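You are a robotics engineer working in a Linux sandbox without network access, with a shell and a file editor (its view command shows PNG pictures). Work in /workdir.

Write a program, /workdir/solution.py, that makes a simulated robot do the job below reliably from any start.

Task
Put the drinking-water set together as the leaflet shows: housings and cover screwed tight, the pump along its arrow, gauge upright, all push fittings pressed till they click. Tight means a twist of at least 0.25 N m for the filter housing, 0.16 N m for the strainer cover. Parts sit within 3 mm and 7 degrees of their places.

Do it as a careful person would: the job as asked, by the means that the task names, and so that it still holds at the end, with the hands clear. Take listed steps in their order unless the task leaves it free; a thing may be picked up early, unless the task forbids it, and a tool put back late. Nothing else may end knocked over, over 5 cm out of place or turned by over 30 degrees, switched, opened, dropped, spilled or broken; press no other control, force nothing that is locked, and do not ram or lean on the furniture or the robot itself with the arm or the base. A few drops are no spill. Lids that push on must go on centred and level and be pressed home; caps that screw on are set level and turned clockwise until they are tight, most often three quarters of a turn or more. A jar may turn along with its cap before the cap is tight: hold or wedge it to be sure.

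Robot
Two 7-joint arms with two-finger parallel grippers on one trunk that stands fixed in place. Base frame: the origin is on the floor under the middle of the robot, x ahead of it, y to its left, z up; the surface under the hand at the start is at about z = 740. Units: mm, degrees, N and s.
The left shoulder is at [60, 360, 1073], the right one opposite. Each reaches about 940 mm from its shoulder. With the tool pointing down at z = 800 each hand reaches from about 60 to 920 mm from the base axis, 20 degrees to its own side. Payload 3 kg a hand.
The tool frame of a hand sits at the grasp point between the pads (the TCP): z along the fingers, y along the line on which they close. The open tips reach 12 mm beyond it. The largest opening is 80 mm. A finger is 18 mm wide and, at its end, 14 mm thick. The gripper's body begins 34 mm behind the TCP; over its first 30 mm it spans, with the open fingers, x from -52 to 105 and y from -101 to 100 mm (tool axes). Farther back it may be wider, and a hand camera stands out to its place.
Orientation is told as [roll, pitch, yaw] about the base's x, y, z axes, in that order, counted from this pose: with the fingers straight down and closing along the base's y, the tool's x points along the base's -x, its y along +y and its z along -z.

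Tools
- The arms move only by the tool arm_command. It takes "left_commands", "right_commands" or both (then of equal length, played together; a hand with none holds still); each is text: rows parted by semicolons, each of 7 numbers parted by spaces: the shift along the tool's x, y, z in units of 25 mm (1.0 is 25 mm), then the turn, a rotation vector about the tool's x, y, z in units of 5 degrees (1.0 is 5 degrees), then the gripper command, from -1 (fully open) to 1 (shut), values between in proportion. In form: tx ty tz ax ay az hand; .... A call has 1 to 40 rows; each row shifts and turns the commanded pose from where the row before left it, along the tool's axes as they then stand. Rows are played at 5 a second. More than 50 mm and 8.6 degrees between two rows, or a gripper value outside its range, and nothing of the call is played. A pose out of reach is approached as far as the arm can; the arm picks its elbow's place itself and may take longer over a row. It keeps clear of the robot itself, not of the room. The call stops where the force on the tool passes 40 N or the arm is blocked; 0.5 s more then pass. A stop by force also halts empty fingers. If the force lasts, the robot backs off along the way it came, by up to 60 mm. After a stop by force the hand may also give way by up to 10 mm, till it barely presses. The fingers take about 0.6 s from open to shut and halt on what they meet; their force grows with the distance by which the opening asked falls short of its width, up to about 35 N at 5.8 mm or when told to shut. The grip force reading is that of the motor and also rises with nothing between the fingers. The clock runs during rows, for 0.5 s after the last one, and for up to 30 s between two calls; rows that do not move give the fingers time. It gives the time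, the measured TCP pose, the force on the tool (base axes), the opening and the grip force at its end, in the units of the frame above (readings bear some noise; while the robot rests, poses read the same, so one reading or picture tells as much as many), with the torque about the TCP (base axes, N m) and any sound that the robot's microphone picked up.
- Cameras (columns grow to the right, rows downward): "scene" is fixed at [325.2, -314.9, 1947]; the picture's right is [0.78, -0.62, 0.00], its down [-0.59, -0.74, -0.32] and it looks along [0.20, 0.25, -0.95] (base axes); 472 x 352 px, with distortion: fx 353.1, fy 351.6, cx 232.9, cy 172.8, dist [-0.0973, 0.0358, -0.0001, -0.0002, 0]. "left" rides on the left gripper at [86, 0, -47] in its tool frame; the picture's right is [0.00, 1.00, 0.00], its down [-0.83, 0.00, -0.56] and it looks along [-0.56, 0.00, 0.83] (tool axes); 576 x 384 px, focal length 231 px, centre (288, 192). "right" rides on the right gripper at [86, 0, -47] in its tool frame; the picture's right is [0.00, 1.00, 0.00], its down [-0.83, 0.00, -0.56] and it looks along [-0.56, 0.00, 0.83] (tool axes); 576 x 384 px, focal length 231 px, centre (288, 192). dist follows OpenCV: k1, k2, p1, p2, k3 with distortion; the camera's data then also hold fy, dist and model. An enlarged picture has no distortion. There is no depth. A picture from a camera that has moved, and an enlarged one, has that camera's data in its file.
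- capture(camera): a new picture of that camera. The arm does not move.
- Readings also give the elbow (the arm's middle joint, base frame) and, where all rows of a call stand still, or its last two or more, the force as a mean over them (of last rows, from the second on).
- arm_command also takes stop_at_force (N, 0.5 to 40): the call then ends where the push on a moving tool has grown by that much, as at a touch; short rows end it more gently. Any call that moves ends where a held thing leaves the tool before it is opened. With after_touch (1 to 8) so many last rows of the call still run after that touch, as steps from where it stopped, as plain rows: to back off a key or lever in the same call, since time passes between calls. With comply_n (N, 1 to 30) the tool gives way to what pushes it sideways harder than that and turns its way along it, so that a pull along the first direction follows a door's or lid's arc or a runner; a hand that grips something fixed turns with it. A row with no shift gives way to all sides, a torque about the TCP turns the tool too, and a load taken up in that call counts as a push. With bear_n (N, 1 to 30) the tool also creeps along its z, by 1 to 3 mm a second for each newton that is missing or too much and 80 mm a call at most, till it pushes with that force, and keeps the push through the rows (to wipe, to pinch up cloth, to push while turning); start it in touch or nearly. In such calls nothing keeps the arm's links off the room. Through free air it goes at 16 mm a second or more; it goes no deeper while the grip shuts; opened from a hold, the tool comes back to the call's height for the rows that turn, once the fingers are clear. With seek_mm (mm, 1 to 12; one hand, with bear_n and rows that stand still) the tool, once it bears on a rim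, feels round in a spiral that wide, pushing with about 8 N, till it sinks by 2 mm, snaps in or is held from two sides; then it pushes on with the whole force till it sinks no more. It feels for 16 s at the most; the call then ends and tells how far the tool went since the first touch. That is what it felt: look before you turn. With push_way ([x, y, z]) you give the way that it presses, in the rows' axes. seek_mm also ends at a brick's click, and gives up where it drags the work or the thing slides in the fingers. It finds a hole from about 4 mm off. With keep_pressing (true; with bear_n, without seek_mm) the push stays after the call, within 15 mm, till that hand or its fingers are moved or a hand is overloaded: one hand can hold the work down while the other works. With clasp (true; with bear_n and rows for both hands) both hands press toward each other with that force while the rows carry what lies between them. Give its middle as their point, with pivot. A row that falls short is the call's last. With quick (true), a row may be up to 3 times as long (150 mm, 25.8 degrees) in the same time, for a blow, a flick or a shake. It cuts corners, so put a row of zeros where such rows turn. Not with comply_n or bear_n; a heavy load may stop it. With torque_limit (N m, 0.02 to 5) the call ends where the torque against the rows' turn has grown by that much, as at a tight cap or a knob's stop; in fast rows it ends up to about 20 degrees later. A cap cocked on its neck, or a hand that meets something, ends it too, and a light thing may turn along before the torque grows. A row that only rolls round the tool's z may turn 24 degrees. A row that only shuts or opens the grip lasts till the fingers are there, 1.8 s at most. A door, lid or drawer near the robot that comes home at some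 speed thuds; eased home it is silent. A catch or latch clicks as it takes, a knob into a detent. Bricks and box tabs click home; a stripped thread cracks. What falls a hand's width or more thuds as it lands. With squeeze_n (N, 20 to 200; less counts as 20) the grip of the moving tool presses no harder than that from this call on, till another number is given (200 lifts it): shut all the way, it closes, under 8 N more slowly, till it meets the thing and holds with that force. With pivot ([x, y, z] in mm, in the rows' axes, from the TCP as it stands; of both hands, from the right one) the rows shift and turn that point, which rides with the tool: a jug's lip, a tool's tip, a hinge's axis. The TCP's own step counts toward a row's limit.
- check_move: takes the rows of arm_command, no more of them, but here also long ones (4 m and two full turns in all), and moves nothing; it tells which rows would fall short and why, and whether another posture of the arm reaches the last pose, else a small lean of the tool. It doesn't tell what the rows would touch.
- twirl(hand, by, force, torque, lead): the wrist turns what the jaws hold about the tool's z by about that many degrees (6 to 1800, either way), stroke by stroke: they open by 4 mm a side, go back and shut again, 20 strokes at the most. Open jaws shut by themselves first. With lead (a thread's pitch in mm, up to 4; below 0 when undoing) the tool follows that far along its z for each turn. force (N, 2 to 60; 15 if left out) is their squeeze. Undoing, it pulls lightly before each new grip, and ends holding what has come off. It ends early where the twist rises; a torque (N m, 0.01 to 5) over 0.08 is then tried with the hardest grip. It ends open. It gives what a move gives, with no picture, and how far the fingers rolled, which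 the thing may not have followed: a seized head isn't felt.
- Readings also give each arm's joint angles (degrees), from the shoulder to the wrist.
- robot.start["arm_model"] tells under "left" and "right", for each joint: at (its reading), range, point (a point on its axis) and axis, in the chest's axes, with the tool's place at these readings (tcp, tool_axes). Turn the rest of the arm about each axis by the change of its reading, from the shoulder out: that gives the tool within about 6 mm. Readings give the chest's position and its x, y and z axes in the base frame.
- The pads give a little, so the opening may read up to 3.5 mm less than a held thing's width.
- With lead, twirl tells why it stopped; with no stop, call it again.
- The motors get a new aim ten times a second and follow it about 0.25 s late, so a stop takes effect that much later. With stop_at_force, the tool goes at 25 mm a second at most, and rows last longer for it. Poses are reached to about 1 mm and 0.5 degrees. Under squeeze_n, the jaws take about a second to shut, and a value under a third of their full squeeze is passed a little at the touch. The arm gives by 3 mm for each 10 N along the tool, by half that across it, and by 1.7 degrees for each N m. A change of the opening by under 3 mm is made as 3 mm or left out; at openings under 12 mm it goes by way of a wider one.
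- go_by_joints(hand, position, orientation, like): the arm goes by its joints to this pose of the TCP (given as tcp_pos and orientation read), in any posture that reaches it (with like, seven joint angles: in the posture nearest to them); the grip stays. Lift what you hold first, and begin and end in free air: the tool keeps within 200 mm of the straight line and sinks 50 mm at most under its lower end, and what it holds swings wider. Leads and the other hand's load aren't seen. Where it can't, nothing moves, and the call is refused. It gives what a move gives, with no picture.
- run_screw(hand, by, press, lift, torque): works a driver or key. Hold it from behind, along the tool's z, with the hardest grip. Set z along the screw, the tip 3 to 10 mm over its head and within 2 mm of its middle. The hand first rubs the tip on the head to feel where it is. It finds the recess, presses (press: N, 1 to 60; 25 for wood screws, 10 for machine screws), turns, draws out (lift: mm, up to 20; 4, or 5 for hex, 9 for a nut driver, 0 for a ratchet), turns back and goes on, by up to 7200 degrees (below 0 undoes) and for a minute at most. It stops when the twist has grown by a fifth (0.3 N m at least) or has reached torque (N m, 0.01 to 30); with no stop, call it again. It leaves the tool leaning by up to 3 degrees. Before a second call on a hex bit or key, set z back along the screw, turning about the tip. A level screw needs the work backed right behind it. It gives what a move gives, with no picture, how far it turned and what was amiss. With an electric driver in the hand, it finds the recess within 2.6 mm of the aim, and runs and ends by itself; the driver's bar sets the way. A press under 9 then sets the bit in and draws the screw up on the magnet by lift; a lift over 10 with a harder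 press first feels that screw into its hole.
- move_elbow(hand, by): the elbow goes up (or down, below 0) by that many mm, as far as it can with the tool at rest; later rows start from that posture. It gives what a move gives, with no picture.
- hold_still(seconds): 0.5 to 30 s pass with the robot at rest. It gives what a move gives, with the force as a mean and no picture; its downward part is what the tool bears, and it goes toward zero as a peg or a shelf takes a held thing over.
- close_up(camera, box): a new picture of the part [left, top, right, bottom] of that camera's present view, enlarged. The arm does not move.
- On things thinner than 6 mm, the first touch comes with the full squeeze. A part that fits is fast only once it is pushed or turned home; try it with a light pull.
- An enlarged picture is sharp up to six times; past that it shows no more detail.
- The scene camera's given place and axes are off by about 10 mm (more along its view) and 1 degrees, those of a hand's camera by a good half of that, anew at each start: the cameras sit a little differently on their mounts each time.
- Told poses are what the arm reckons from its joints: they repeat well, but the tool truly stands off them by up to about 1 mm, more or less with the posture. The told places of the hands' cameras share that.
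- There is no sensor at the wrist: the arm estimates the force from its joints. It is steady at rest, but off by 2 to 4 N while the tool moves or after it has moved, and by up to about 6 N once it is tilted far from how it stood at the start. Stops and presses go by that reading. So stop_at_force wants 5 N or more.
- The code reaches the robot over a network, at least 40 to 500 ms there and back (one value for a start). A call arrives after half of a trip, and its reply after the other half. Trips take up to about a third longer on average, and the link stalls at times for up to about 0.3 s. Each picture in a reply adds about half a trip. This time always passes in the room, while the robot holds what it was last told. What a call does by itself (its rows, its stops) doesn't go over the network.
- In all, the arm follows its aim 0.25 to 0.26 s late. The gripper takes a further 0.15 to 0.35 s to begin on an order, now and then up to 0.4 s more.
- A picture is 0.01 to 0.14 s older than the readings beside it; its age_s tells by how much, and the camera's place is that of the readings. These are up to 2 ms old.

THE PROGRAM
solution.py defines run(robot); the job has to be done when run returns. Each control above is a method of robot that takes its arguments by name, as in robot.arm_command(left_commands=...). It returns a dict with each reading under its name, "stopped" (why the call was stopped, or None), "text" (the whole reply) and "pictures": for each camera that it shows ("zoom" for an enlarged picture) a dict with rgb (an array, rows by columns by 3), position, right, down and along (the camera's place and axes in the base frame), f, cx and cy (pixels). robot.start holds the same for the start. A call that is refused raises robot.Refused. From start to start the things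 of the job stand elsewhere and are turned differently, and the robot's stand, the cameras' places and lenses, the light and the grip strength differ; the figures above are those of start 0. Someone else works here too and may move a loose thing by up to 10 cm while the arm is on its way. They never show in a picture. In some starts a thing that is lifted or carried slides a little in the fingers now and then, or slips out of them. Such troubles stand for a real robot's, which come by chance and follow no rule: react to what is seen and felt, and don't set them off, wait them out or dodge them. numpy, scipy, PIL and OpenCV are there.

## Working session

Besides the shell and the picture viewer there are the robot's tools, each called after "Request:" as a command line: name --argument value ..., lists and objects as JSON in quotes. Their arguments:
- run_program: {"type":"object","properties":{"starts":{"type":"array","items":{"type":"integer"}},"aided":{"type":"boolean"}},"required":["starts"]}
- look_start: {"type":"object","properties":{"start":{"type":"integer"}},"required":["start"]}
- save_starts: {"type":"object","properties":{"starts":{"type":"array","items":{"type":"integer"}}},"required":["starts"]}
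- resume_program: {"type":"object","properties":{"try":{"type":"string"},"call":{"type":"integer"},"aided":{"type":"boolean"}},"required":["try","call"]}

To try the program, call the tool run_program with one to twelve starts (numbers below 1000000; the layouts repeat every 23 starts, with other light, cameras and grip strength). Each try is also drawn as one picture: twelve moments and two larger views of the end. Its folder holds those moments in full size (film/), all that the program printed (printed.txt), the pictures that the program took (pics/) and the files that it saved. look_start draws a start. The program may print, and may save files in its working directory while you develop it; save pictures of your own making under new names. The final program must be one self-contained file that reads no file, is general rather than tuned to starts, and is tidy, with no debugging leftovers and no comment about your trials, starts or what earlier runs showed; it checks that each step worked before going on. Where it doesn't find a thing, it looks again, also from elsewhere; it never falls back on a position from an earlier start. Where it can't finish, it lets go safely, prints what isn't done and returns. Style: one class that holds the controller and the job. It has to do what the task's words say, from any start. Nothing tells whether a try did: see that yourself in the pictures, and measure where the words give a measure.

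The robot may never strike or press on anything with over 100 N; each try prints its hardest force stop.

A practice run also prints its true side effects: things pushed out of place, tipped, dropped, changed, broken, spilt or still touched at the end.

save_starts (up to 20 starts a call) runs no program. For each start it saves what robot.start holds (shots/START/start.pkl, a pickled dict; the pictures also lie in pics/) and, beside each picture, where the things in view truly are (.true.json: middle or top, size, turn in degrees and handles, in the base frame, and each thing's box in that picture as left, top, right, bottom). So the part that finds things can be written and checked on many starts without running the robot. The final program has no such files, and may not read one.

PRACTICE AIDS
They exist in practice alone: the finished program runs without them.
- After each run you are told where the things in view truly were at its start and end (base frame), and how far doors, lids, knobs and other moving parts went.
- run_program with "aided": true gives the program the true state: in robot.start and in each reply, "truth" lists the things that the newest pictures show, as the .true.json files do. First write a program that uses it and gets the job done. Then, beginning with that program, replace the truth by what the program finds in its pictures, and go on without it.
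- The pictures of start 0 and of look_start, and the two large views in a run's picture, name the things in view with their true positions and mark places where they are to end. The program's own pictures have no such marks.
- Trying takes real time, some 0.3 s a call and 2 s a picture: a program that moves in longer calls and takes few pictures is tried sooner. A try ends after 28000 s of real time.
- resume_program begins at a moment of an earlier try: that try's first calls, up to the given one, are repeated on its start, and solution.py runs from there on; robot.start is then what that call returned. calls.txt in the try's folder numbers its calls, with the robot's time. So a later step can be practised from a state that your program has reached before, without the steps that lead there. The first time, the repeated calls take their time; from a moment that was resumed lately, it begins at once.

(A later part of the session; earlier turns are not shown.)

Request:
run_program --starts '[232,233,234,235,236,237,238,239,240,241,242,243]'

```text
start 232: the program ran to its end; ended at 1469 s after 844 calls; force stops 0; side effects: none; picture: runs/095_start232/film.png
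truly, at the start (base frame, mm): seal ring middle [632.0, 368.0, 750.0], turned -84.0 degrees; white cartridge middle [418.0, 268.0, 775.0], turned -25.0 degrees; seal ring middle [721.0, 377.0, 750.0], turned -84.0 degrees; black cartridge middle [513.0, 27.0, 775.0], turned -31.0 degrees; seal ring middle [811.0, 386.0, 750.0], turned -84.0 degrees; orange cartridge middle [547.0, 213.0, 775.0], turned 63.0 degrees; strainer mesh middle [542.0, 97.0, 757.0], turned -147.0 degrees; filter housing middle [819.0, -36.0, 768.0], turned -147.0 degrees; filter housing middle [829.0, -244.0, 768.0], turned 55.0 degrees; filter housing middle [788.0, 212.0, 768.0], turned 46.0 degrees; strainer cover middle [785.0, 67.0, 760.0], turned -3.0 degrees; water pump middle [453.0, -173.0, 765.0], turned -152.0 degrees; link pipe middle [852.0, -377.0, 748.0], turned -113.0 degrees; blue hose tail middle [544.0, -225.0, 749.0], turned -48.0 degrees; link pipe middle [741.0, -389.0, 748.0], turned 137.0 degrees; green hose tail middle [426.0, -305.0, 749.0], turned 40.0 degrees
truly, at the end (base frame, mm): 
the arm was stopped: stopped (left hand): the held thing left the tool; the commanded pose is now the measured one
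looking for the seal ring
seal ring: in place
seal ring: in place
seal ring: in place
white cartridge: in place
the arm was stopped: stopped (left hand): the held thing left the tool; the commanded pose is now the measured one
looking for the black cartridge
black cartridge: in place
orange cartridge: in place
filter housing: in place
filter housing: in place
filter housing: in place
strainer mesh: in place
looking for the strainer cover
strainer cover: in place
pump: in place
link pipe: in place
link pipe: in place
blue hose tail: in place
green hose tail: in place
gauge: in place
the set is together

start 233: the program ran to its end; ended at 1563 s after 913 calls; force stops 0; side effects: none; picture: runs/095_start233/film.png
truly, at the start (base frame, mm): seal ring middle [504.0, 277.0, 750.0], turned -94.0 degrees; white cartridge middle [783.0, 74.0, 775.0], turned 47.0 degrees; seal ring middle [593.0, 270.0, 750.0], turned -94.0 degrees; black cartridge middle [885.0, 61.0, 775.0], turned -104.0 degrees; seal ring middle [683.0, 264.0, 750.0], turned -94.0 degrees; orange cartridge middle [588.0, 370.0, 775.0], turned -143.0 degrees; strainer mesh middle [832.0, -19.0, 757.0], turned -96.0 degrees; filter housing middle [727.0, -426.0, 768.0], turned -162.0 degrees; filter housing middle [931.0, -503.0, 768.0], turned -98.0 degrees; filter housing middle [526.0, 164.0, 768.0], turned -157.0 degrees; strainer cover middle [504.0, 24.0, 760.0], turned -138.0 degrees; water pump middle [442.0, -488.0, 765.0], turned 123.0 degrees; link pipe middle [472.0, -266.0, 748.0], turned -47.0 degrees; blue hose tail middle [802.0, -218.0, 749.0], turned 119.0 degrees; link pipe middle [806.0, -310.0, 748.0], turned 92.0 degrees; green hose tail middle [376.0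, -380.0, 749.0], turned 124.0 degrees
truly, at the end (base frame, mm): seal ring middle [711.0, -237.0, 766.0], turned 147.0 degrees; white cartridge middle [713.0, -63.0, 819.0], turned 29.0 degrees; seal ring middle [712.0, -150.0, 766.0], turned 102.0 degrees; black cartridge middle [712.0, -150.0, 819.0], turned -59.0 degrees; seal ring middle [711.0, -62.0, 766.0], turned -162.0 degrees; orange cartridge middle [713.0, -238.0, 819.0], turned 15.0 degrees; strainer mesh middle [625.0, -13.0, 795.0], turned 127.0 degrees; filter housing middle [712.0, -150.0, 821.0], turned -51.0 degrees; filter housing middle [712.0, -238.0, 821.0], turned -44.0 degrees; filter housing middle [712.0, -62.0, 821.0], turned 88.0 degrees; strainer cover middle [625.0, -13.0, 792.0], turned 100.0 degrees; water pump middle [625.0, -150.0, 789.0], turned -90.0 degrees; link pipe middle [625.0, -95.0, 820.0], turned 90.0 degrees; blue hose tail middle [712.0, 2.0, 794.0], turned -13.0 degrees; link pipe middle [625.0, -206.0, 820.0], turned 90.0 degrees; green hose tail middle [712.0, -302.0, 794.0], turned 179.0 degrees
seal ring: in place
seal ring: in place
seal ring: in place
white cartridge: in place
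black cartridge: in place
orange cartridge: in place
filter housing: in place
filter housing: in place
filter housing: in place
strainer mesh: in place
strainer cover: in place
pump: in place
link pipe: in place
link pipe: in place
blue hose tail: in place
green hose tail: in place
gauge: in place
the set is together

start 234: the program ran to its end; ended at 1510 s after 835 calls; force stops 0; side effects: none; picture: runs/095_start234/film.png
truly, at the start (base frame, mm): seal ring middle [617.0, 395.0, 750.0], turned -86.0 degrees; white cartridge middle [504.0, 344.0, 775.0], turned 174.0 degrees; seal ring middle [707.0, 401.0, 750.0], turned -86.0 degrees; black cartridge middle [481.0, -42.0, 775.0], turned 144.0 degrees; seal ring middle [797.0, 407.0, 750.0], turned -86.0 degrees; orange cartridge middle [774.0, 115.0, 775.0], turned 66.0 degrees; strainer mesh middle [687.0, 284.0, 757.0], turned -107.0 degrees; filter housing middle [875.0, -382.0, 768.0], turned -104.0 degrees; filter housing middle [762.0, -288.0, 768.0], turned 3.0 degrees; filter housing middle [866.0, 267.0, 768.0], turned 36.0 degrees; strainer cover middle [541.0, 0.0, 760.0], turned 89.0 degrees; water pump middle [710.0, -511.0, 765.0], turned 84.0 degrees; link pipe middle [445.0, -287.0, 748.0], turned 172.0 degrees; blue hose tail middle [787.0, -542.0, 749.0], turned 7.0 degrees; link pipe middle [689.0, -380.0, 748.0], turned 124.0 degrees; green hose tail middle [573.0, -182.0, 749.0], turned 164.0 degrees
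truly, at the end (base frame, mm): seal ring middle [712.0, -138.0, 766.0], turned 48.0 degrees; white cartridge middle [712.0, 37.0, 819.0], turned 179.0 degrees; seal ring middle [712.0, 37.0, 766.0], turned -164.0 degrees; black cartridge middle [712.0, -50.0, 819.0], turned 3.0 degrees; seal ring middle [712.0, -49.0, 766.0], turned -122.0 degrees; orange cartridge middle [713.0, -138.0, 819.0], turned 28.0 degrees; strainer mesh middle [625.0, 87.0, 795.0], turned -121.0 degrees; filter housing middle [712.0, -138.0, 821.0], turned -88.0 degrees; filter housing middle [712.0, -50.0, 821.0], turned -60.0 degrees; filter housing middle [712.0, 38.0, 821.0], turned 74.0 degrees; strainer cover middle [625.0, 87.0, 792.0], turned 78.0 degrees; water pump middle [625.0, -50.0, 789.0], turned -90.0 degrees; link pipe middle [625.0, 5.0, 820.0], turned 90.0 degrees; blue hose tail middle [712.0, 102.0, 794.0], turned -16.0 degrees; link pipe middle [625.0, -106.0, 820.0], turned 90.0 degrees; green hose tail middle [712.0, -202.0, 794.0], turned -149.0 degrees
seal ring: in place
seal ring: in place
seal ring: in place
white cartridge: in place
black cartridge: in place
orange cartridge: in place
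filter housing: in place
filter housing: in place
filter housing: in place
strainer mesh: in place
strainer cover: in place
pump: in place
link pipe: in place
link pipe: in place
blue hose tail: in place
green hose tail: in place
gauge: in place
the set is together

start 235: the program ran to its end; ended at 1533 s after 840 calls; force stops 0; side effects: none; picture: runs/095_start235/film.png
truly, at the start (base frame, mm): seal ring middle [567.0, 483.0, 750.0], turned -97.0 degrees; white cartridge middle [473.0, 324.0, 775.0], turned -73.0 degrees; seal ring middle [657.0, 472.0, 750.0], turned -97.0 degrees; black cartridge middle [498.0, 3.0, 775.0], turned -108.0 degrees; seal ring middle [746.0, 461.0, 750.0], turned -97.0 degrees; orange cartridge middle [493.0, 210.0, 775.0], turned -170.0 degrees; strainer mesh middle [848.0, 365.0, 757.0], turned 148.0 degrees; filter housing middle [686.0, -338.0, 768.0], turned -147.0 degrees; filter housing middle [752.0, -422.0, 768.0], turned -11.0 degrees; filter housing middle [846.0, 428.0, 768.0], turned 6.0 degrees; strainer cover middle [708.0, 305.0, 760.0], turned 28.0 degrees; water pump middle [445.0, -165.0, 765.0], turned 101.0 degrees; link pipe middle [820.0, -55.0, 748.0], turned 89.0 degrees; link pipe middle [755.0, -202.0, 748.0], turned -88.0 degrees; pressure gauge middle [850.0, -225.0, 760.0], turned -48.0 degrees; seal rest middle [657.0, 472.0, 744.0], turned -97.0 degrees
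truly, at the end (base frame, mm): seal ring middle [712.0, 139.0, 766.0], turned -158.0 degrees; white cartridge middle [712.0, 137.0, 819.0], turned -75.0 degrees; seal ring middle [712.0, 50.0, 766.0], turned -156.0 degrees; black cartridge middle [712.0, 50.0, 819.0], turned -101.0 degrees; seal ring middle [712.0, -38.0, 766.0], turned -172.0 degrees; orange cartridge middle [712.0, -37.0, 819.0], turned 64.0 degrees; strainer mesh middle [625.0, 188.0, 795.0], turned -130.0 degrees; filter housing middle [712.0, 138.0, 821.0], turned 74.0 degrees; filter housing middle [712.0, -38.0, 821.0], turned -77.0 degrees; filter housing middle [712.0, 50.0, 821.0], turned -167.0 degrees; strainer cover middle [625.0, 187.0, 792.0], turned 76.0 degrees; water pump middle [625.0, 50.0, 789.0], turned -90.0 degrees; link pipe middle [625.0, 106.0, 820.0], turned 90.0 degrees; blue hose tail middle [712.0, 202.0, 794.0], turned 0.0 degrees; link pipe middle [625.0, -6.0, 820.0], turned 90.0 degrees; green hose tail middle [712.0, -102.0, 794.0], turned -165.0 degrees
seal ring: in place
seal ring: in place
seal ring: in place
white cartridge: in place
black cartridge: in place
orange cartridge: in place
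filter housing: in place
filter housing: in place
filter housing: in place
strainer mesh: in place
strainer cover: in place
pump: in place
link pipe: in place
link pipe: in place
blue hose tail: in place
green hose tail: in place
gauge: in place
the set is together

start 236: the program ran to its end; ended at 1401 s after 786 calls; force stops 0; side effects: none; picture: runs/095_start236/film.png
truly, at the start (base frame, mm): seal ring middle [586.0, 433.0, 750.0], turned -105.0 degrees; white cartridge middle [947.0, 375.0, 775.0], turned -104.0 degrees; seal ring middle [673.0, 409.0, 750.0], turned -105.0 degrees; black cartridge middle [550.0, 22.0, 775.0], turned -155.0 degrees; seal ring middle [760.0, 386.0, 750.0], turned -105.0 degrees; orange cartridge middle [606.0, 311.0, 775.0], turned 165.0 degrees; strainer mesh middle [758.0, 237.0, 757.0], turned 131.0 degrees; filter housing middle [875.0, 75.0, 768.0], turned -86.0 degrees; filter housing middle [804.0, -265.0, 768.0], turned 75.0 degrees; filter housing middle [835.0, 302.0, 768.0], turned 5.0 degrees; strainer cover middle [425.0, 178.0, 760.0], turned -83.0 degrees; water pump middle [456.0, -301.0, 765.0], turned 152.0 degrees; link pipe middle [496.0, -388.0, 748.0], turned -7.0 degrees; blue hose tail middle [724.0, -392.0, 749.0], turned -69.0 degrees; link pipe middle [470.0, -126.0, 748.0], turned 168.0 degrees; green hose tail middle [508.0, -52.0, 749.0], turned -29.0 degrees
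truly, at the end (base frame, mm): seal ring middle [762.0, 0.0, 766.0], turned -154.0 degrees; white cartridge middle [762.0, 88.0, 819.0], turned -62.0 degrees; seal ring middle [763.0, -88.0, 766.0], turned 68.0 degrees; black cartridge middle [763.0, 0.0, 819.0], turned 100.0 degrees; seal ring middle [762.0, 87.0, 766.0], turned -145.0 degrees; orange cartridge middle [763.0, -88.0, 819.0], turned 11.0 degrees; strainer mesh middle [675.0, 138.0, 795.0], turned 120.0 degrees; filter housing middle [762.0, 88.0, 821.0], turned 61.0 degrees; filter housing middle [762.0, 0.0, 821.0], turned -120.0 degrees; filter housing middle [762.0, -88.0, 821.0], turned -166.0 degrees; strainer cover middle [675.0, 137.0, 792.0], turned 91.0 degrees; water pump middle [675.0, 0.0, 789.0], turned -90.0 degrees; link pipe middle [675.0, 55.0, 820.0], turned 90.0 degrees; blue hose tail middle [762.0, 152.0, 794.0], turned 3.0 degrees; link pipe middle [675.0, -56.0, 820.0], turned 90.0 degrees; green hose tail middle [762.0, -152.0, 794.0], turned -165.0 degrees
seal ring: in place
seal ring: in place
seal ring: in place
white cartridge: in place
black cartridge: in place
orange cartridge: in place
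filter housing: in place
filter housing: in place
filter housing: in place
strainer mesh: in place
strainer cover: in place
pump: in place
link pipe: in place
link pipe: in place
blue hose tail: in place
green hose tail: in place
gauge: in place
the set is together

start 237: the program ran to its end; ended at 1546 s after 828 calls; force stops 1, the hardest at 40 N; side effects: none; picture: runs/095_start237/film.png
truly, at the start (base frame, mm): seal ring middle [583.0, 380.0, 750.0], turned -86.0 degrees; white cartridge middle [812.0, 218.0, 775.0], turned 4.0 degrees; seal ring middle [673.0, 386.0, 750.0], turned -86.0 degrees; black cartridge middle [408.0, 178.0, 775.0], turned -37.0 degrees; seal ring middle [763.0, 393.0, 750.0], turned -86.0 degrees; orange cartridge middle [493.0, 114.0, 775.0], turned 14.0 degrees; strainer mesh middle [815.0, 163.0, 757.0], turned 46.0 degrees; filter housing middle [915.0, -297.0, 768.0], turned -8.0 degrees; filter housing middle [767.0, -554.0, 768.0], turned -91.0 degrees; filter housing middle [872.0, 422.0, 768.0], turned 113.0 degrees; strainer cover middle [729.0, 209.0, 760.0], turned -118.0 degrees; water pump middle [757.0, -299.0, 765.0], turned -123.0 degrees; link pipe middle [455.0, -374.0, 748.0], turned -135.0 degrees; blue hose tail middle [444.0, -185.0, 749.0], turned 42.0 degrees; link pipe middle [500.0, -68.0, 748.0], turned 81.0 degrees; green hose tail middle [829.0, -446.0, 749.0], turned -102.0 degrees
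truly, at the end (base frame, mm): seal ring middle [712.0, -137.0, 766.0], turned 67.0 degrees; white cartridge middle [712.0, 38.0, 819.0], turned -12.0 degrees; seal ring middle [712.0, -50.0, 766.0], turned -154.0 degrees; black cartridge middle [713.0, -50.0, 819.0], turned -124.0 degrees; seal ring middle [713.0, 39.0, 766.0], turned -149.0 degrees; orange cartridge middle [712.0, -138.0, 819.0], turned -115.0 degrees; strainer mesh middle [624.0, 87.0, 795.0], turned 31.0 degrees; filter housing middle [712.0, -138.0, 821.0], turned -64.0 degrees; filter housing middle [712.0, 38.0, 821.0], turned -137.0 degrees; filter housing middle [712.0, -50.0, 822.0], turned 156.0 degrees; strainer cover middle [625.0, 87.0, 792.0], turned 90.0 degrees; water pump middle [625.0, -50.0, 789.0], turned -90.0 degrees; link pipe middle [625.0, 5.0, 820.0], turned 90.0 degrees; blue hose tail middle [712.0, 102.0, 794.0], turned -11.0 degrees; link pipe middle [625.0, -106.0, 820.0], turned 90.0 degrees; green hose tail middle [712.0, -202.0, 794.0], turned -163.0 degrees
seal ring: in place
seal ring: in place
seal ring: in place
white cartridge: in place
black cartridge: in place
orange cartridge: in place
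filter housing: in place
the arm was stopped: stopped in row 4 (left hand): the held thing left the tool; the commanded pose is now the measured one
looking for the filter housing
filter housing: in place
filter housing: in place
strainer mesh: in place
strainer cover: in place
pump: in place
link pipe: in place
link pipe: in place
blue hose tail: in place
green hose tail: in place
gauge: in place
the set is together

start 238: the program ran to its end; ended at 1611 s after 860 calls; force stops 0; side effects: none; picture: runs/095_start238/film.png
truly, at the start (base frame, mm): seal ring middle [681.0, 264.0, 750.0], turned -81.0 degrees; white cartridge middle [758.0, 123.0, 775.0], turned -131.0 degrees; seal ring middle [770.0, 278.0, 750.0], turned -81.0 degrees; black cartridge middle [606.0, -14.0, 775.0], turned 31.0 degrees; seal ring middle [859.0, 293.0, 750.0], turned -81.0 degrees; orange cartridge middle [445.0, 220.0, 775.0], turned 97.0 degrees; strainer mesh middle [591.0, -180.0, 757.0], turned -69.0 degrees; filter housing middle [867.0, -398.0, 768.0], turned -73.0 degrees; filter housing middle [662.0, -693.0, 768.0], turned 139.0 degrees; filter housing middle [595.0, 105.0, 768.0], turned 103.0 degrees; strainer cover middle [879.0, -90.0, 760.0], turned 112.0 degrees; water pump middle [436.0, -285.0, 765.0], turned 63.0 degrees; link pipe middle [500.0, -80.0, 748.0], turned 155.0 degrees; blue hose tail middle [488.0, -516.0, 749.0], turned 125.0 degrees; link pipe middle [909.0, -588.0, 748.0], turned -86.0 degrees; green hose tail middle [550.0, -253.0, 749.0], turned 98.0 degrees
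truly, at the end (base frame, mm): seal ring middle [761.0, -237.0, 766.0], turned 167.0 degrees; white cartridge middle [762.0, -62.0, 819.0], turned 147.0 degrees; seal ring middle [761.0, -62.0, 766.0], turned -131.0 degrees; black cartridge middle [762.0, -151.0, 819.0], turned 43.0 degrees; seal ring middle [763.0, -150.0, 766.0], turned -115.0 degrees; orange cartridge middle [762.0, -238.0, 819.0], turned 46.0 degrees; strainer mesh middle [675.0, -14.0, 795.0], turned 15.0 degrees; filter housing middle [762.0, -150.0, 822.0], turned -118.0 degrees; filter housing middle [762.0, -238.0, 821.0], turned -98.0 degrees; filter housing middle [762.0, -62.0, 821.0], turned -136.0 degrees; strainer cover middle [675.0, -13.0, 792.0], turned 44.0 degrees; water pump middle [675.0, -150.0, 789.0], turned -90.0 degrees; link pipe middle [675.0, -95.0, 820.0], turned 90.0 degrees; blue hose tail middle [762.0, 2.0, 794.0], turned -17.0 degrees; link pipe middle [675.0, -206.0, 820.0], turned 90.0 degrees; green hose tail middle [762.0, -302.0, 794.0], turned -168.0 degrees
seal ring: in place
seal ring: in place
seal ring: in place
white cartridge: in place
black cartridge: in place
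orange cartridge: in place
filter housing: in place
filter housing: in place
filter housing: in place
strainer mesh: in place
strainer cover: in place
pump: in place
link pipe: in place
link pipe: in place
blue hose tail: in place
green hose tail: in place
gauge: in place
the set is together

start 239: the program ran to its end; ended at 1814 s after 849 calls; force stops 1, the hardest at 40 N; side effects: none; picture: runs/095_start239/film.png
truly, at the start (base frame, mm): seal ring middle [502.0, 344.0, 750.0], turned -84.0 degrees; white cartridge middle [823.0, 114.0, 775.0], turned 50.0 degrees; seal ring middle [592.0, 353.0, 750.0], turned -84.0 degrees; black cartridge middle [448.0, 420.0, 775.0], turned -97.0 degrees; seal ring middle [681.0, 362.0, 750.0], turned -84.0 degrees; orange cartridge middle [642.0, 187.0, 775.0], turned 45.0 degrees; strainer mesh middle [531.0, 11.0, 757.0], turned -178.0 degrees; filter housing middle [795.0, -279.0, 768.0], turned -1.0 degrees; filter housing middle [731.0, -467.0, 768.0], turned -26.0 degrees; filter housing middle [851.0, 257.0, 768.0], turned -47.0 degrees; strainer cover middle [862.0, 380.0, 760.0], turned 101.0 degrees; water pump middle [809.0, -133.0, 765.0], turned 105.0 degrees; link pipe middle [458.0, -538.0, 748.0], turned -13.0 degrees; blue hose tail middle [364.0, -390.0, 749.0], turned 106.0 degrees; link pipe middle [442.0, -180.0, 748.0], turned -105.0 degrees; green hose tail middle [730.0, -243.0, 749.0], turned -104.0 degrees
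truly, at the end (base frame, mm): seal ring middle [712.0, -50.0, 766.0], turned -164.0 degrees; white cartridge middle [713.0, 38.0, 819.0], turned 95.0 degrees; seal ring middle [712.0, -138.0, 766.0], turned 71.0 degrees; black cartridge middle [713.0, -50.0, 819.0], turned 93.0 degrees; seal ring middle [712.0, 38.0, 766.0], turned -164.0 degrees; orange cartridge middle [713.0, -138.0, 819.0], turned -86.0 degrees; strainer mesh middle [625.0, 87.0, 795.0], turned -133.0 degrees; filter housing middle [712.0, -138.0, 821.0], turned -88.0 degrees; filter housing middle [712.0, -50.0, 821.0], turned -61.0 degrees; filter housing middle [712.0, 38.0, 822.0], turned -132.0 degrees; strainer cover middle [625.0, 87.0, 792.0], turned 60.0 degrees; water pump middle [625.0, -50.0, 789.0], turned -90.0 degrees; link pipe middle [625.0, 5.0, 820.0], turned 90.0 degrees; blue hose tail middle [712.0, 102.0, 794.0], turned 96.0 degrees; link pipe middle [625.0, -106.0, 820.0], turned 90.0 degrees; green hose tail middle [712.0, -202.0, 794.0], turned -125.0 degrees
seal ring: in place
seal ring: in place
seal ring: in place
white cartridge: in place
black cartridge: in place
orange cartridge: in place
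filter housing: in place
filter housing: in place
filter housing: in place
strainer mesh: in place
strainer cover: in place
pump: in place
link pipe: in place
link pipe: in place
looking for the blue hose tail
blue hose tail: in place
green hose tail: in place
gauge: in place
the set is together

start 240: the program ran to its end; ended at 1724 s after 961 calls; force stops 0; side effects: none; picture: runs/095_start240/film.png
truly, at the start (base frame, mm): seal ring middle [573.0, 207.0, 750.0], turned -107.0 degrees; white cartridge middle [482.0, -79.0, 775.0], turned -10.0 degrees; seal ring middle [659.0, 180.0, 750.0], turned -107.0 degrees; black cartridge middle [556.0, -43.0, 775.0], turned -139.0 degrees; seal ring middle [745.0, 154.0, 750.0], turned -107.0 degrees; orange cartridge middle [647.0, 89.0, 775.0], turned -115.0 degrees; strainer mesh middle [913.0, 142.0, 757.0], turned 141.0 degrees; filter housing middle [819.0, -389.0, 768.0], turned -138.0 degrees; filter housing middle [724.0, -609.0, 768.0], turned 143.0 degrees; filter housing middle [518.0, 351.0, 768.0], turned -117.0 degrees; strainer cover middle [833.0, 224.0, 760.0], turned 101.0 degrees; water pump middle [939.0, -471.0, 765.0], turned -169.0 degrees; link pipe middle [687.0, -383.0, 748.0], turned -12.0 degrees; blue hose tail middle [547.0, -158.0, 749.0], turned 171.0 degrees; link pipe middle [434.0, -523.0, 748.0], turned 143.0 degrees; green hose tail middle [401.0, -193.0, 749.0], turned -27.0 degrees
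truly, at the end (base frame, mm): seal ring middle [712.0, -238.0, 766.0], turned 141.0 degrees; white cartridge middle [712.0, -62.0, 819.0], turned -78.0 degrees; seal ring middle [711.0, -151.0, 766.0], turned -92.0 degrees; black cartridge middle [713.0, -150.0, 819.0], turned 82.0 degrees; seal ring middle [712.0, -62.0, 766.0], turned -155.0 degrees; orange cartridge middle [712.0, -237.0, 819.0], turned -130.0 degrees; strainer mesh middle [626.0, -13.0, 795.0], turned 82.0 degrees; filter housing middle [712.0, -238.0, 821.0], turned -83.0 degrees; filter housing middle [712.0, -150.0, 821.0], turned -67.0 degrees; filter housing middle [712.0, -62.0, 821.0], turned 89.0 degrees; strainer cover middle [625.0, -13.0, 792.0], turned 84.0 degrees; water pump middle [625.0, -150.0, 789.0], turned -90.0 degrees; link pipe middle [625.0, -206.0, 820.0], turned 90.0 degrees; blue hose tail middle [712.0, 2.0, 794.0], turned -15.0 degrees; link pipe middle [625.0, -95.0, 820.0], turned 90.0 degrees; green hose tail middle [712.0, -302.0, 794.0], turned -164.0 degrees
seal ring: in place
seal ring: in place
seal ring: in place
white cartridge: in place
black cartridge: in place
orange cartridge: in place
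filter housing: in place
filter housing: in place
filter housing: in place
strainer mesh: in place
strainer cover: in place
pump: in place
link pipe: in place
looking for the link pipe
link pipe: in place
blue hose tail: in place
green hose tail: in place
gauge: in place
the set is together

start 241: the program ran to its end; ended at 1698 s after 838 calls; force stops 0; side effects: none; picture: runs/095_start241/film.png
truly, at the start (base frame, mm): seal ring middle [503.0, 308.0, 750.0], turned -93.0 degrees; white cartridge middle [697.0, 140.0, 775.0], turned 90.0 degrees; seal ring middle [593.0, 303.0, 750.0], turned -93.0 degrees; black cartridge middle [587.0, 405.0, 775.0], turned -91.0 degrees; seal ring middle [683.0, 299.0, 750.0], turned -93.0 degrees; orange cartridge middle [862.0, 271.0, 775.0], turned -64.0 degrees; strainer mesh middle [793.0, 268.0, 757.0], turned 143.0 degrees; filter housing middle [819.0, -527.0, 768.0], turned 133.0 degrees; filter housing middle [874.0, -377.0, 768.0], turned 56.0 degrees; filter housing middle [569.0, 206.0, 768.0], turned 149.0 degrees; strainer cover middle [546.0, -17.0, 760.0], turned -98.0 degrees; water pump middle [443.0, -103.0, 765.0], turned -28.0 degrees; link pipe middle [473.0, -550.0, 748.0], turned -99.0 degrees; blue hose tail middle [697.0, -347.0, 749.0], turned -87.0 degrees; link pipe middle [471.0, -227.0, 748.0], turned -25.0 degrees; green hose tail middle [720.0, -427.0, 749.0], turned 168.0 degrees
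truly, at the end (base frame, mm): seal ring middle [712.0, -12.0, 766.0], turned -45.0 degrees; white cartridge middle [712.0, -12.0, 819.0], turned 60.0 degrees; seal ring middle [711.0, -99.0, 766.0], turned 158.0 degrees; black cartridge middle [712.0, -101.0, 819.0], turned 117.0 degrees; seal ring middle [712.0, -188.0, 766.0], turned 73.0 degrees; orange cartridge middle [713.0, -188.0, 819.0], turned -7.0 degrees; strainer mesh middle [624.0, 37.0, 795.0], turned 119.0 degrees; filter housing middle [712.0, -100.0, 821.0], turned -69.0 degrees; filter housing middle [712.0, -188.0, 821.0], turned 114.0 degrees; filter housing middle [712.0, -12.0, 821.0], turned 74.0 degrees; strainer cover middle [625.0, 37.0, 792.0], turned 87.0 degrees; water pump middle [625.0, -100.0, 789.0], turned -90.0 degrees; link pipe middle [625.0, -156.0, 820.0], turned 90.0 degrees; blue hose tail middle [712.0, 52.0, 794.0], turned 20.0 degrees; link pipe middle [625.0, -45.0, 820.0], turned 91.0 degrees; green hose tail middle [712.0, -252.0, 794.0], turned -164.0 degrees
seal ring: in place
seal ring: in place
seal ring: in place
white cartridge: in place
black cartridge: in place
orange cartridge: in place
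filter housing: in place
looking for the filter housing
filter housing: in place
filter housing: in place
strainer mesh: in place
strainer cover: in place
pump: in place
link pipe: in place
link pipe: in place
blue hose tail: in place
green hose tail: in place
gauge: in place
the set is together

start 242: the program ran to its end; ended at 1318 s after 741 calls; force stops 0; side effects: none; picture: runs/095_start242/film.png
truly, at the start (base frame, mm): seal ring middle [638.0, 411.0, 750.0], turned -99.0 degrees; white cartridge middle [595.0, 205.0, 775.0], turned -51.0 degrees; seal ring middle [727.0, 397.0, 750.0], turned -99.0 degrees; black cartridge middle [469.0, 139.0, 775.0], turned 102.0 degrees; seal ring middle [816.0, 383.0, 750.0], turned -99.0 degrees; orange cartridge middle [454.0, 13.0, 775.0], turned -32.0 degrees; strainer mesh middle [656.0, 301.0, 757.0], turned 11.0 degrees; filter housing middle [827.0, -300.0, 792.0], turned -85.0 degrees; filter housing middle [817.0, -200.0, 768.0], turned 43.0 degrees; filter housing middle [816.0, 48.0, 768.0], turned 98.0 degrees; strainer cover middle [509.0, -63.0, 760.0], turned 140.0 degrees; water pump middle [800.0, -468.0, 765.0], turned 175.0 degrees; link pipe middle [461.0, -162.0, 748.0], turned 19.0 degrees; blue hose tail middle [659.0, -440.0, 749.0], turned -172.0 degrees; link pipe middle [709.0, -351.0, 748.0], turned 166.0 degrees; green hose tail middle [703.0, -284.0, 749.0], turned -79.0 degrees
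truly, at the end (base frame, mm): seal ring middle [712.0, -139.0, 766.0], turned 52.0 degrees; white cartridge middle [712.0, 37.0, 819.0], turned -46.0 degrees; seal ring middle [711.0, 38.0, 766.0], turned -170.0 degrees; black cartridge middle [713.0, -50.0, 819.0], turned 9.0 degrees; seal ring middle [712.0, -49.0, 766.0], turned -171.0 degrees; orange cartridge middle [713.0, -138.0, 819.0], turned -174.0 degrees; strainer mesh middle [625.0, 87.0, 795.0], turned -3.0 degrees; filter housing middle [712.0, 38.0, 821.0], turned -65.0 degrees; filter housing middle [712.0, -138.0, 821.0], turned -78.0 degrees; filter housing middle [712.0, -50.0, 821.0], turned -143.0 degrees; strainer cover middle [625.0, 87.0, 792.0], turned 91.0 degrees; water pump middle [625.0, -50.0, 789.0], turned -90.0 degrees; link pipe middle [625.0, 5.0, 820.0], turned 90.0 degrees; blue hose tail middle [712.0, 102.0, 794.0], turned 33.0 degrees; link pipe middle [625.0, -106.0, 820.0], turned 90.0 degrees; green hose tail middle [712.0, -202.0, 794.0], turned -165.0 degrees
seal ring: in place
seal ring: in place
seal ring: in place
white cartridge: in place
black cartridge: in place
orange cartridge: in place
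filter housing: in place
filter housing: in place
filter housing: in place
strainer mesh: in place
strainer cover: in place
pump: in place
link pipe: in place
link pipe: in place
blue hose tail: in place
green hose tail: in place
gauge: in place
the set is together

start 243: the program ran to its end; ended at 1764 s after 972 calls; force stops 2, the hardest at 40 N; side effects: none; picture: runs/095_start243/film.png
truly, at the start (base frame, mm): seal ring middle [550.0, 354.0, 750.0], turned -63.0 degrees; white cartridge middle [471.0, 88.0, 775.0], turned 98.0 degrees; seal ring middle [631.0, 394.0, 750.0], turned -63.0 degrees; black cartridge middle [824.0, 182.0, 775.0], turned -93.0 degrees; seal ring middle [711.0, 435.0, 750.0], turned -63.0 degrees; orange cartridge middle [493.0, 25.0, 775.0], turned 75.0 degrees; strainer mesh middle [534.0, 138.0, 757.0], turned -95.0 degrees; filter housing middle [766.0, -485.0, 768.0], turned -91.0 degrees; filter housing middle [826.0, -334.0, 768.0], turned -95.0 degrees; filter housing middle [670.0, 251.0, 768.0], turned 101.0 degrees; strainer cover middle [397.0, 81.0, 760.0], turned 141.0 degrees; water pump middle [811.0, -70.0, 765.0], turned -130.0 degrees; link pipe middle [424.0, -491.0, 748.0], turned -4.0 degrees; blue hose tail middle [424.0, -32.0, 749.0], turned -130.0 degrees; link pipe middle [707.0, -296.0, 748.0], turned 9.0 degrees; green hose tail middle [397.0, -342.0, 749.0], turned -13.0 degrees
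truly, at the end (base frame, mm): seal ring middle [711.0, -137.0, 766.0], turned 72.0 degrees; white cartridge middle [712.0, 37.0, 819.0], turned 138.0 degrees; seal ring middle [712.0, -49.0, 766.0], turned -178.0 degrees; black cartridge middle [713.0, -50.0, 819.0], turned -116.0 degrees; seal ring middle [712.0, 39.0, 766.0], turned -153.0 degrees; orange cartridge middle [712.0, -138.0, 819.0], turned -52.0 degrees; strainer mesh middle [626.0, 86.0, 795.0], turned -85.0 degrees; filter housing middle [712.0, -138.0, 821.0], turned -7.0 degrees; filter housing middle [712.0, -50.0, 821.0], turned -67.0 degrees; filter housing middle [712.0, 38.0, 821.0], turned 74.0 degrees; strainer cover middle [625.0, 87.0, 792.0], turned 125.0 degrees; water pump middle [625.0, -50.0, 789.0], turned -90.0 degrees; link pipe middle [625.0, 5.0, 820.0], turned 90.0 degrees; blue hose tail middle [712.0, 102.0, 794.0], turned -15.0 degrees; link pipe middle [625.0, -106.0, 820.0], turned 90.0 degrees; green hose tail middle [712.0, -202.0, 794.0], turned -167.0 degrees
seal ring: in place
seal ring: in place
seal ring: in place
white cartridge: in place
black cartridge: in place
orange cartridge: in place
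filter housing: in place
looking for the filter housing
filter housing: in place
filter housing: in place
strainer mesh: in place
strainer cover: in place
pump: in place
link pipe: in place
link pipe: in place
blue hose tail: in place
green hose tail: in place
gauge: in place
the set is together
```

View /workdir/runs/095_start232/film.png

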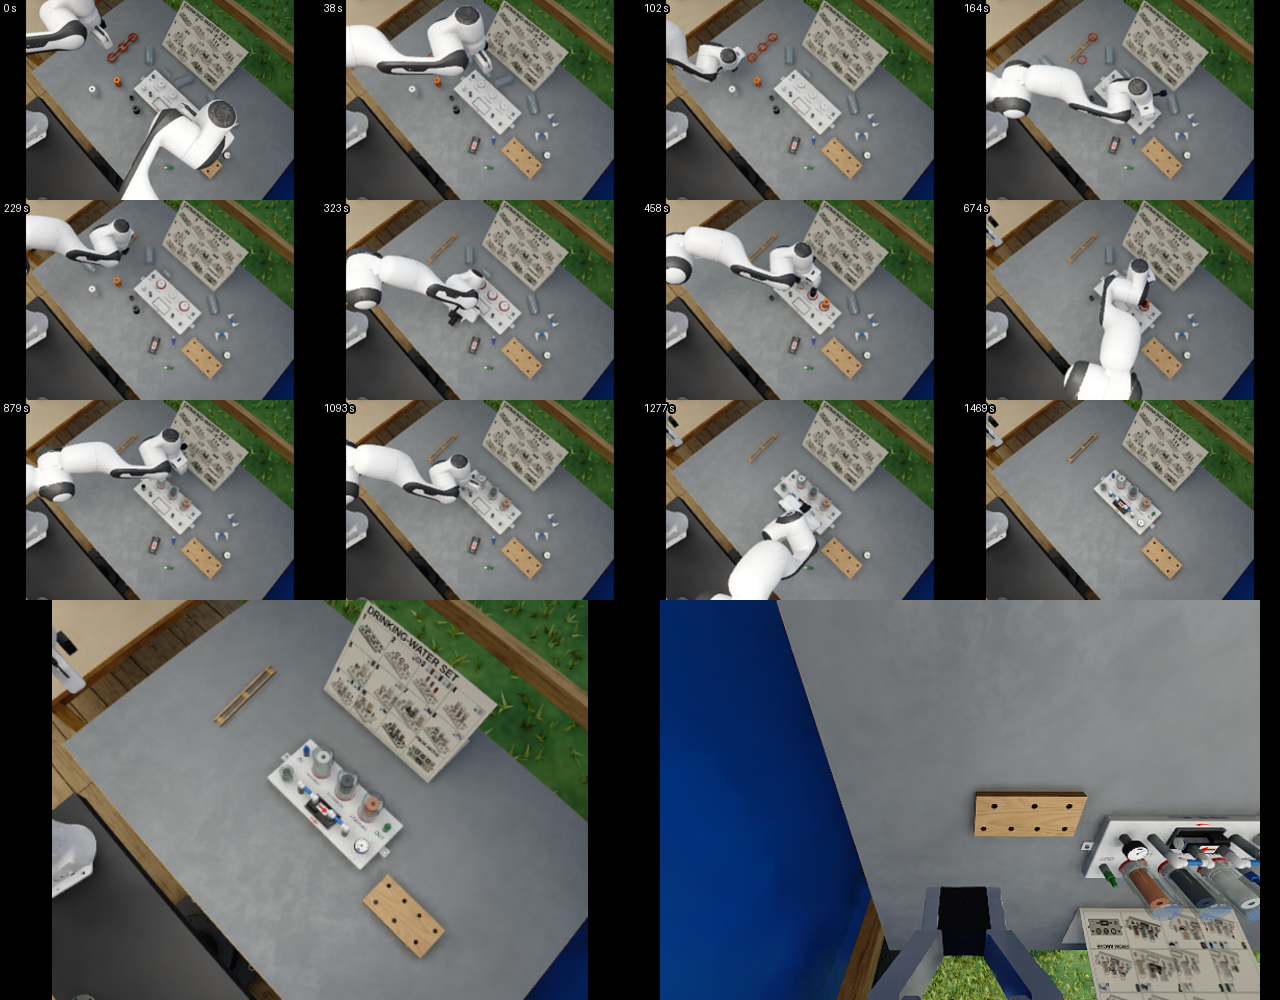

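```bash
cd /workdir; cat dev/tall.sh dev/an.py; ls runs/095_start232/film | tail -5; (bash dev/tall.sh 095 > /tmp/tall.log 2>&1 &)
```

```text
#!/bin/bash
# tall.sh RUN : traced replays of all starts of a run
export OMP_NUM_THREADS=1; cd /workdir; ls runs | grep "^$1" | xargs -P 2 -I{} sh -c 'python3 dev/tplay.py {} > /dev/null 2>&1; cp /tmp/tp_{}/trace.txt runs/{}/replay.txt'
"""an.py RUN [start..]: anomalies in the traces"""
import sys,glob,re
for d in sorted(glob.glob('/workdir/runs/%s_start*'%sys.argv[1])):
    if len(sys.argv)>2 and d.split('start')[-1] not in sys.argv[2:]: continue
    print('=====',d); L=open((glob.glob(d+'/replay.txt')+[d+'/trace.txt'])[0]).read().split('\n'); step=''
    for i,l in enumerate(L):
        s=l.strip(); show=False
        if s.startswith('> mount'): step=' '.join(s.split()[4:6])
        if 'STOP' in s and not re.search('STOP (None|the force on the tool changed|the twist at the wrist rose)',s): show=True; s=re.sub(r' heard None| rolled None','',s)
        if re.match(r'(< (take|lower|fasten|mount|screw|press|tuck) (False|None)|> (seek|shove|pluck|replan|look_round|set_down)|< seek|REFUSED|Trace|  File|\w*Error)',s): show=True
        if s and not re.match(r'[<>.]|fit |match |calib|.*: in place',s) and not l.startswith('    '): show=True
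        if 'heard' in s and not re.search('heard (None|snap )',s): show=True
        if show: print('%4d [%s] %s'%(i+1,step,s[:190]))
07_674s.png
08_879s.png
09_1093s.png
10_1277s.png
11_1469s.png
```

```bash
cd /workdir; cat dev/stops.py; for s in 237 239 243; do python3 dev/stops.py 095_start$s 2>&1 | cut -c1-250 | tail -12; done
```

```text
import pickle,sys,glob,numpy as np
def recs(d):
    f=open(glob.glob('/workdir/runs/%s/**/rec.pkl'%d,recursive=True)[0],'rb'); out=[]
    while True:
        try: out.append(pickle.load(f))
        except EOFError: return out
if __name__=='__main__':
  for d in sys.argv[1:]:
    R=recs(d)
    for i,(n,k,r) in enumerate(R[1:],1):
        if isinstance(r,dict) and 'passed its limit' in str(r.get('stopped')):
            for j in range(i-3,i+3):
                n,k,r=R[j]
                if not isinstance(r,dict): continue
                h=k.get('hand') or k.get('camera') or ('left' if 'left_commands' in k else 'right')
                print(d,j,n,{a:(b if not isinstance(b,str) else (b[:60],b.count(';')+1)) for a,b in k.items() if a not in('like',)},r.get(h+'_tcp_pos'),r.get(h+'_force'),r.get(h+'_grip_width'),str(r.get('stopped'))[:150])
095_start237 678 arm_command {'right_commands': ('0.0233 -0.0091 -0.0047 0.0040 0.0062 0.0018 1.0000', 1)} [625.9, -106.5, 862.9] [-0.3, 2.4, 1.4] 0.0 None
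095_start237 679 arm_command {'right_commands': ('-0.0009 0.0018 0.0763 0.0003 0.0005 0.0001 1.0000; -0.0009 0', 12), 'stop_at_force': 6} [626.0, -106.0, 851.9] [0.3, 2.4, 3.4] 0.0 stopped in row 9 (right hand): the force on the tool changed by as mu
095_start237 680 arm_command {'right_commands': ('0.0000 0.0000 0.0000 0.0000 0.0000 0.0000 1.0000; 0.0000 0.0', 8), 'bear_n': 16, 'push_way': [-0.0, -0.0, 1.0]} [626.1, -105.9, 851.5] [-4.8, 0.1, 16.8] 0.0 None
095_start237 681 arm_command {'right_commands': ('0.0000 0.0000 0.0000 0.0000 0.0000 0.0000 1.0000; 0.0000 0.0', 8), 'bear_n': 24, 'push_way': [0.0017453283658983084, 0.003490646098658944, 0.9999923845803571]} [626.8, -105.8, 850.6] [0.6, 1.6, 2.2] 9
095_start237 682 arm_command {'right_commands': ('0.0000 0.0000 0.0000 0.0000 0.0000 0.0000 0.4000; 0.0000 0.0', 2)} [626.1, -105.1, 851.2] [-2.7, 1.6, 3.9] 12.9 None
095_start237 683 arm_command {'right_commands': ('-0.0005 0.0000 -0.1429 0.0000 0.0000 0.0000 0.4000; -0.0005 ', 7), 'stop_at_force': 20} [627.2, -106.2, 875.3] [-0.6, 1.9, 0.2] 24.1 None
095_start239 612 arm_command {'right_commands': ('0.0054 0.0178 -0.0182 0.0267 0.0086 0.0412 1.0000', 1)} [626.3, 4.9, 862.4] [0.4, 2.1, 2.6] 0.0 None
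095_start239 613 arm_command {'right_commands': ('0.0012 0.0012 0.0752 0.0022 0.0007 0.0034 1.0000; 0.0012 0.0', 12), 'stop_at_force': 6} [625.9, 5.4, 851.4] [1.5, 1.3, 3.1] 0.0 stopped in row 9 (right hand): the force on the tool changed by as much 
095_start239 614 arm_command {'right_commands': ('0.0000 0.0000 0.0000 0.0000 0.0000 0.0000 1.0000; 0.0000 0.0', 8), 'bear_n': 16, 'push_way': [0.003490651415223732, 0.0017453177327606357, 0.9999923845803573]} [626.2, 5.6, 850.9] [-3.5, -2.0, 15.9] 0
095_start239 615 arm_command {'right_commands': ('0.0000 0.0000 0.0000 0.0000 0.0000 0.0000 1.0000; 0.0000 0.0', 8), 'bear_n': 24, 'push_way': [0.00523596383141958, 0.005235892058122895, 0.9999725846827561]} [626.5, 5.6, 850.0] [-1.1, 0.7, 6.0] 0.0 s
095_start239 616 arm_command {'right_commands': ('0.0000 0.0000 0.0000 0.0000 0.0000 0.0000 0.4000; 0.0000 0.0', 2)} [627.3, 6.1, 851.8] [2.8, 2.0, 7.7] 24.1 None
095_start239 617 arm_command {'right_commands': ('-0.0015 -0.0005 -0.1428 0.0000 0.0000 0.0000 0.4000; -0.0015', 7), 'stop_at_force': 20} [627.0, 6.0, 875.0] [1.0, 1.1, -1.2] 24.1 None
095_start243 107 arm_command {'left_commands': ('-0.0014 0.0001 0.4078 -0.0035 0.0119 -0.0110 -0.1750; -0.001', 2)} [712.0, 39.4, 815.9] [-0.3, -0.3, 1.7] 47.0 None
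095_start243 108 arm_command {'left_commands': ('0.0252 -0.1328 0.5078 -0.0072 0.0039 0.0581 -0.1750', 1)} [711.2, 35.6, 803.0] [0.5, 1.0, -0.2] 47.0 None
095_start243 109 arm_command {'left_commands': ('-0.0065 0.0191 -0.0083 -0.0070 0.0039 -0.0419 -0.1750', 1)} [711.4, 36.0, 803.0] [0.0, 0.6, -0.2] 47.0 None
095_start243 110 arm_command {'left_commands': ('-0.0000 0.0003 0.0793 -0.0006 0.0003 -0.0035 -0.1750; -0.000', 12), 'stop_at_force': 9} [711.7, 36.3, 781.6] [2.6, 1.0, 1.1] 46.7 stopped in row 12 (left hand): the force on the tool passed its limit a
095_start243 111 arm_command {'left_commands': ('0.0006 0.0003 -0.1600 0.0000 0.0000 0.0000 -0.1750', 1)} [711.7, 36.4, 785.9] [1.4, -0.3, -0.3] 47.0 None
095_start243 112 arm_command {'left_commands': ('0.0000 0.0000 0.0000 0.0000 0.0000 0.0000 -0.3500; 0.0000 0.', 2)} [711.8, 36.4, 785.6] [1.2, -0.4, -0.1] 53.8 None
095_start243 144 arm_command {'left_commands': ('-0.0158 0.0008 0.4009 -0.0136 -0.0180 0.0290 -0.1750; -0.015', 2)} [713.0, -49.2, 816.2] [2.1, 0.7, 0.2] 47.4 None
095_start243 145 arm_command {'left_commands': ('0.0549 -0.0988 0.5219 0.0530 0.0441 -0.0618 -0.1750', 1)} [712.0, -51.6, 803.3] [-0.8, 0.0, 1.4] 47.4 None
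095_start243 146 arm_command {'left_commands': ('0.0007 0.0001 0.0744 -0.0021 -0.0028 0.0029 -0.1750; 0.0007 ', 13), 'stop_at_force': 9} [712.0, -51.7, 801.2] [-0.3, -0.2, 1.4] 47.4 stopped in row 5 (left hand): the force on the tool changed by as mu
095_start243 147 arm_command {'left_commands': ('0.0000 0.0000 0.0000 0.0000 0.0000 0.0000 -0.1750; 0.0000 0.', 13), 'bear_n': 16} [711.3, -49.7, 781.5] [0.1, -0.8, 1.3] 47.4 stopped in row 13 (left hand): the force on the tool passed its limit at 40
095_start243 148 arm_command {'left_commands': ('0.0008 -0.0000 -0.1600 0.0000 0.0000 0.0000 -0.1750', 1)} [711.6, -49.6, 785.5] [0.9, 0.3, 0.7] 47.4 None
095_start243 149 arm_command {'left_commands': ('0.0000 0.0000 0.0000 0.0000 0.0000 0.0000 -0.3500; 0.0000 0.', 2)} [711.5, -49.6, 785.3] [0.9, 0.4, 0.8] 54.4 None
```

```bash
cd /workdir; ls dev | tr '\n' ' '; echo; cat dev/x_rec.py; for f in dev/x_*drop*; do echo "## $f"; cat $f; done
```

```text
192end.pkl an.py ask.pkl ask.py ba.py base.py brute.py cal.pkl calls.py col.py cups.py dbg4.py drops.py e1.py e2.py e3.py e4.py ed.py exp_base.py extra_082.py fm.py found gen.py gt.pkl hold.pkl hold.py inhand.py lib.py lm.py margin.py margin2.py mc.py mem.py mk.py mk.sh mkask.py mkhang.py mkhold.py mkset.py mkx.sh mont.py play.py pm.py reach.py replay.py rests.py resurvey.py set.pkl sim.py sk.py slips.py src_071 src_076 src_078 src_080 src_083 src_083a src_086 src_091 src_092 src_095 states stops.py tall.sh tplay.py tr.sh trace.py twirls.py wrap.py x_drop.py x_rec.py 

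# ---- dev: record all calls
import pickle as _pk
class _Rec:
    def __init__(s, robot):
        s._r, s.start, s.Refused = robot, robot.start, robot.Refused
        s._f = open('rec.pkl', 'wb'); _pk.dump(dict(robot.start), s._f)
    def __getattr__(s, name):
        def call(**k):
            try: r = getattr(s._r, name)(**k)
            except s.Refused as e:
                _pk.dump((name, k, str(e)), s._f); s._f.flush(); raise
            _pk.dump((name, k, dict(r)), s._f); s._f.flush()
            return r
        return call
def run(robot):
    Assembler(_Rec(robot)).run()
## dev/x_drop.py

# ---- dev: injected drops
_rng = [None]
_oldtake = Assembler.take
def _take(s, leg):
    r = _oldtake(s, leg)
    if _rng[0] is None: _rng[0] = np.random.default_rng(int(abs(s.robot.start['left_tcp_pos'][0] * 10) + SALT + abs(s.mounts['left'][0, 3]) * 100))
    g, th = _rng[0], leg.thing
    p, most, where = next((v for k, v in DROPS.items() if k in th.sort.name), (0, 0, ''))
    if r and getattr(th, 'drops', 0) < most and g.uniform() < p and leg.last:
        th.drops = getattr(th, 'drops', 0) + 1
        a, b = th.frame[:3, 3], leg.target[:3, 3]
        for _ in range(200):
            u = g.uniform(0, 1); q = a + u * (b - a) + g.normal(0, 8, 3)
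            l = np.abs(carry(inverse(s.plates['right']), q)[:2])
            if (where == 'plate') == (l[0] < 95 and l[1] < 190): break
        tool = (leg.target @ s.held.grip) if u > .5 else s.tool()
        tool = pose(tool[:3, 3] + (q - (tool @ inverse(s.held.grip))[:3, 3]), tool[:3, :3])
        pts = np.concatenate([hand_points(tool[None], 80), carry((tool @ inverse(s.held.grip))[None], th.sort.shape.hull)], 1)
        tool = shifted(tool, (g.uniform(14, 34) - headroom(height_maps(s.others(th), TABLE + 62)[-1:], pts).item()) * Z)
        s.go(tool)
        w = s.openings[s.hand]; s.jaws(80.0); s.play(np.zeros((3, 6))); s.jaws(w)
        print('DROPPED', th.sort.name, (tool @ inverse(s.held.grip))[:3, 3], 'c=%d' % _N[0])
        raise RuntimeError('injected')
    return r
Assembler.take = _take
_oldmount = Assembler.mount
def _mount(s, step):
    try: return _oldmount(s, step)
    except RuntimeError as e:
        print('stopped: GAVE UP', e)
        if s.held or step.sort is PUMP: raise
        ths = [t for t in s.things if t.sort.name == step.sort.name and t.loose]
        ths[0].loose = False
        return False
Assembler.mount = _mount
_oldprint = print
def print(*a):
    if str(a[0]).startswith(('DROPPED', 'injected', 'looking', 'the arm was stopped: stopped in row')):
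        with open('trace.txt', 'a') as f: f.write(' '.join(str(x) for x in a) + '\n')
    else: _oldprint(*a)
```

```bash
cd /workdir; for i in $(seq 56); do n=$(ls runs/095*/replay.txt 2>/dev/null | wc -l); [ $n -ge 12 ] && break; sleep 10; done; echo $n
```

```text
12
```

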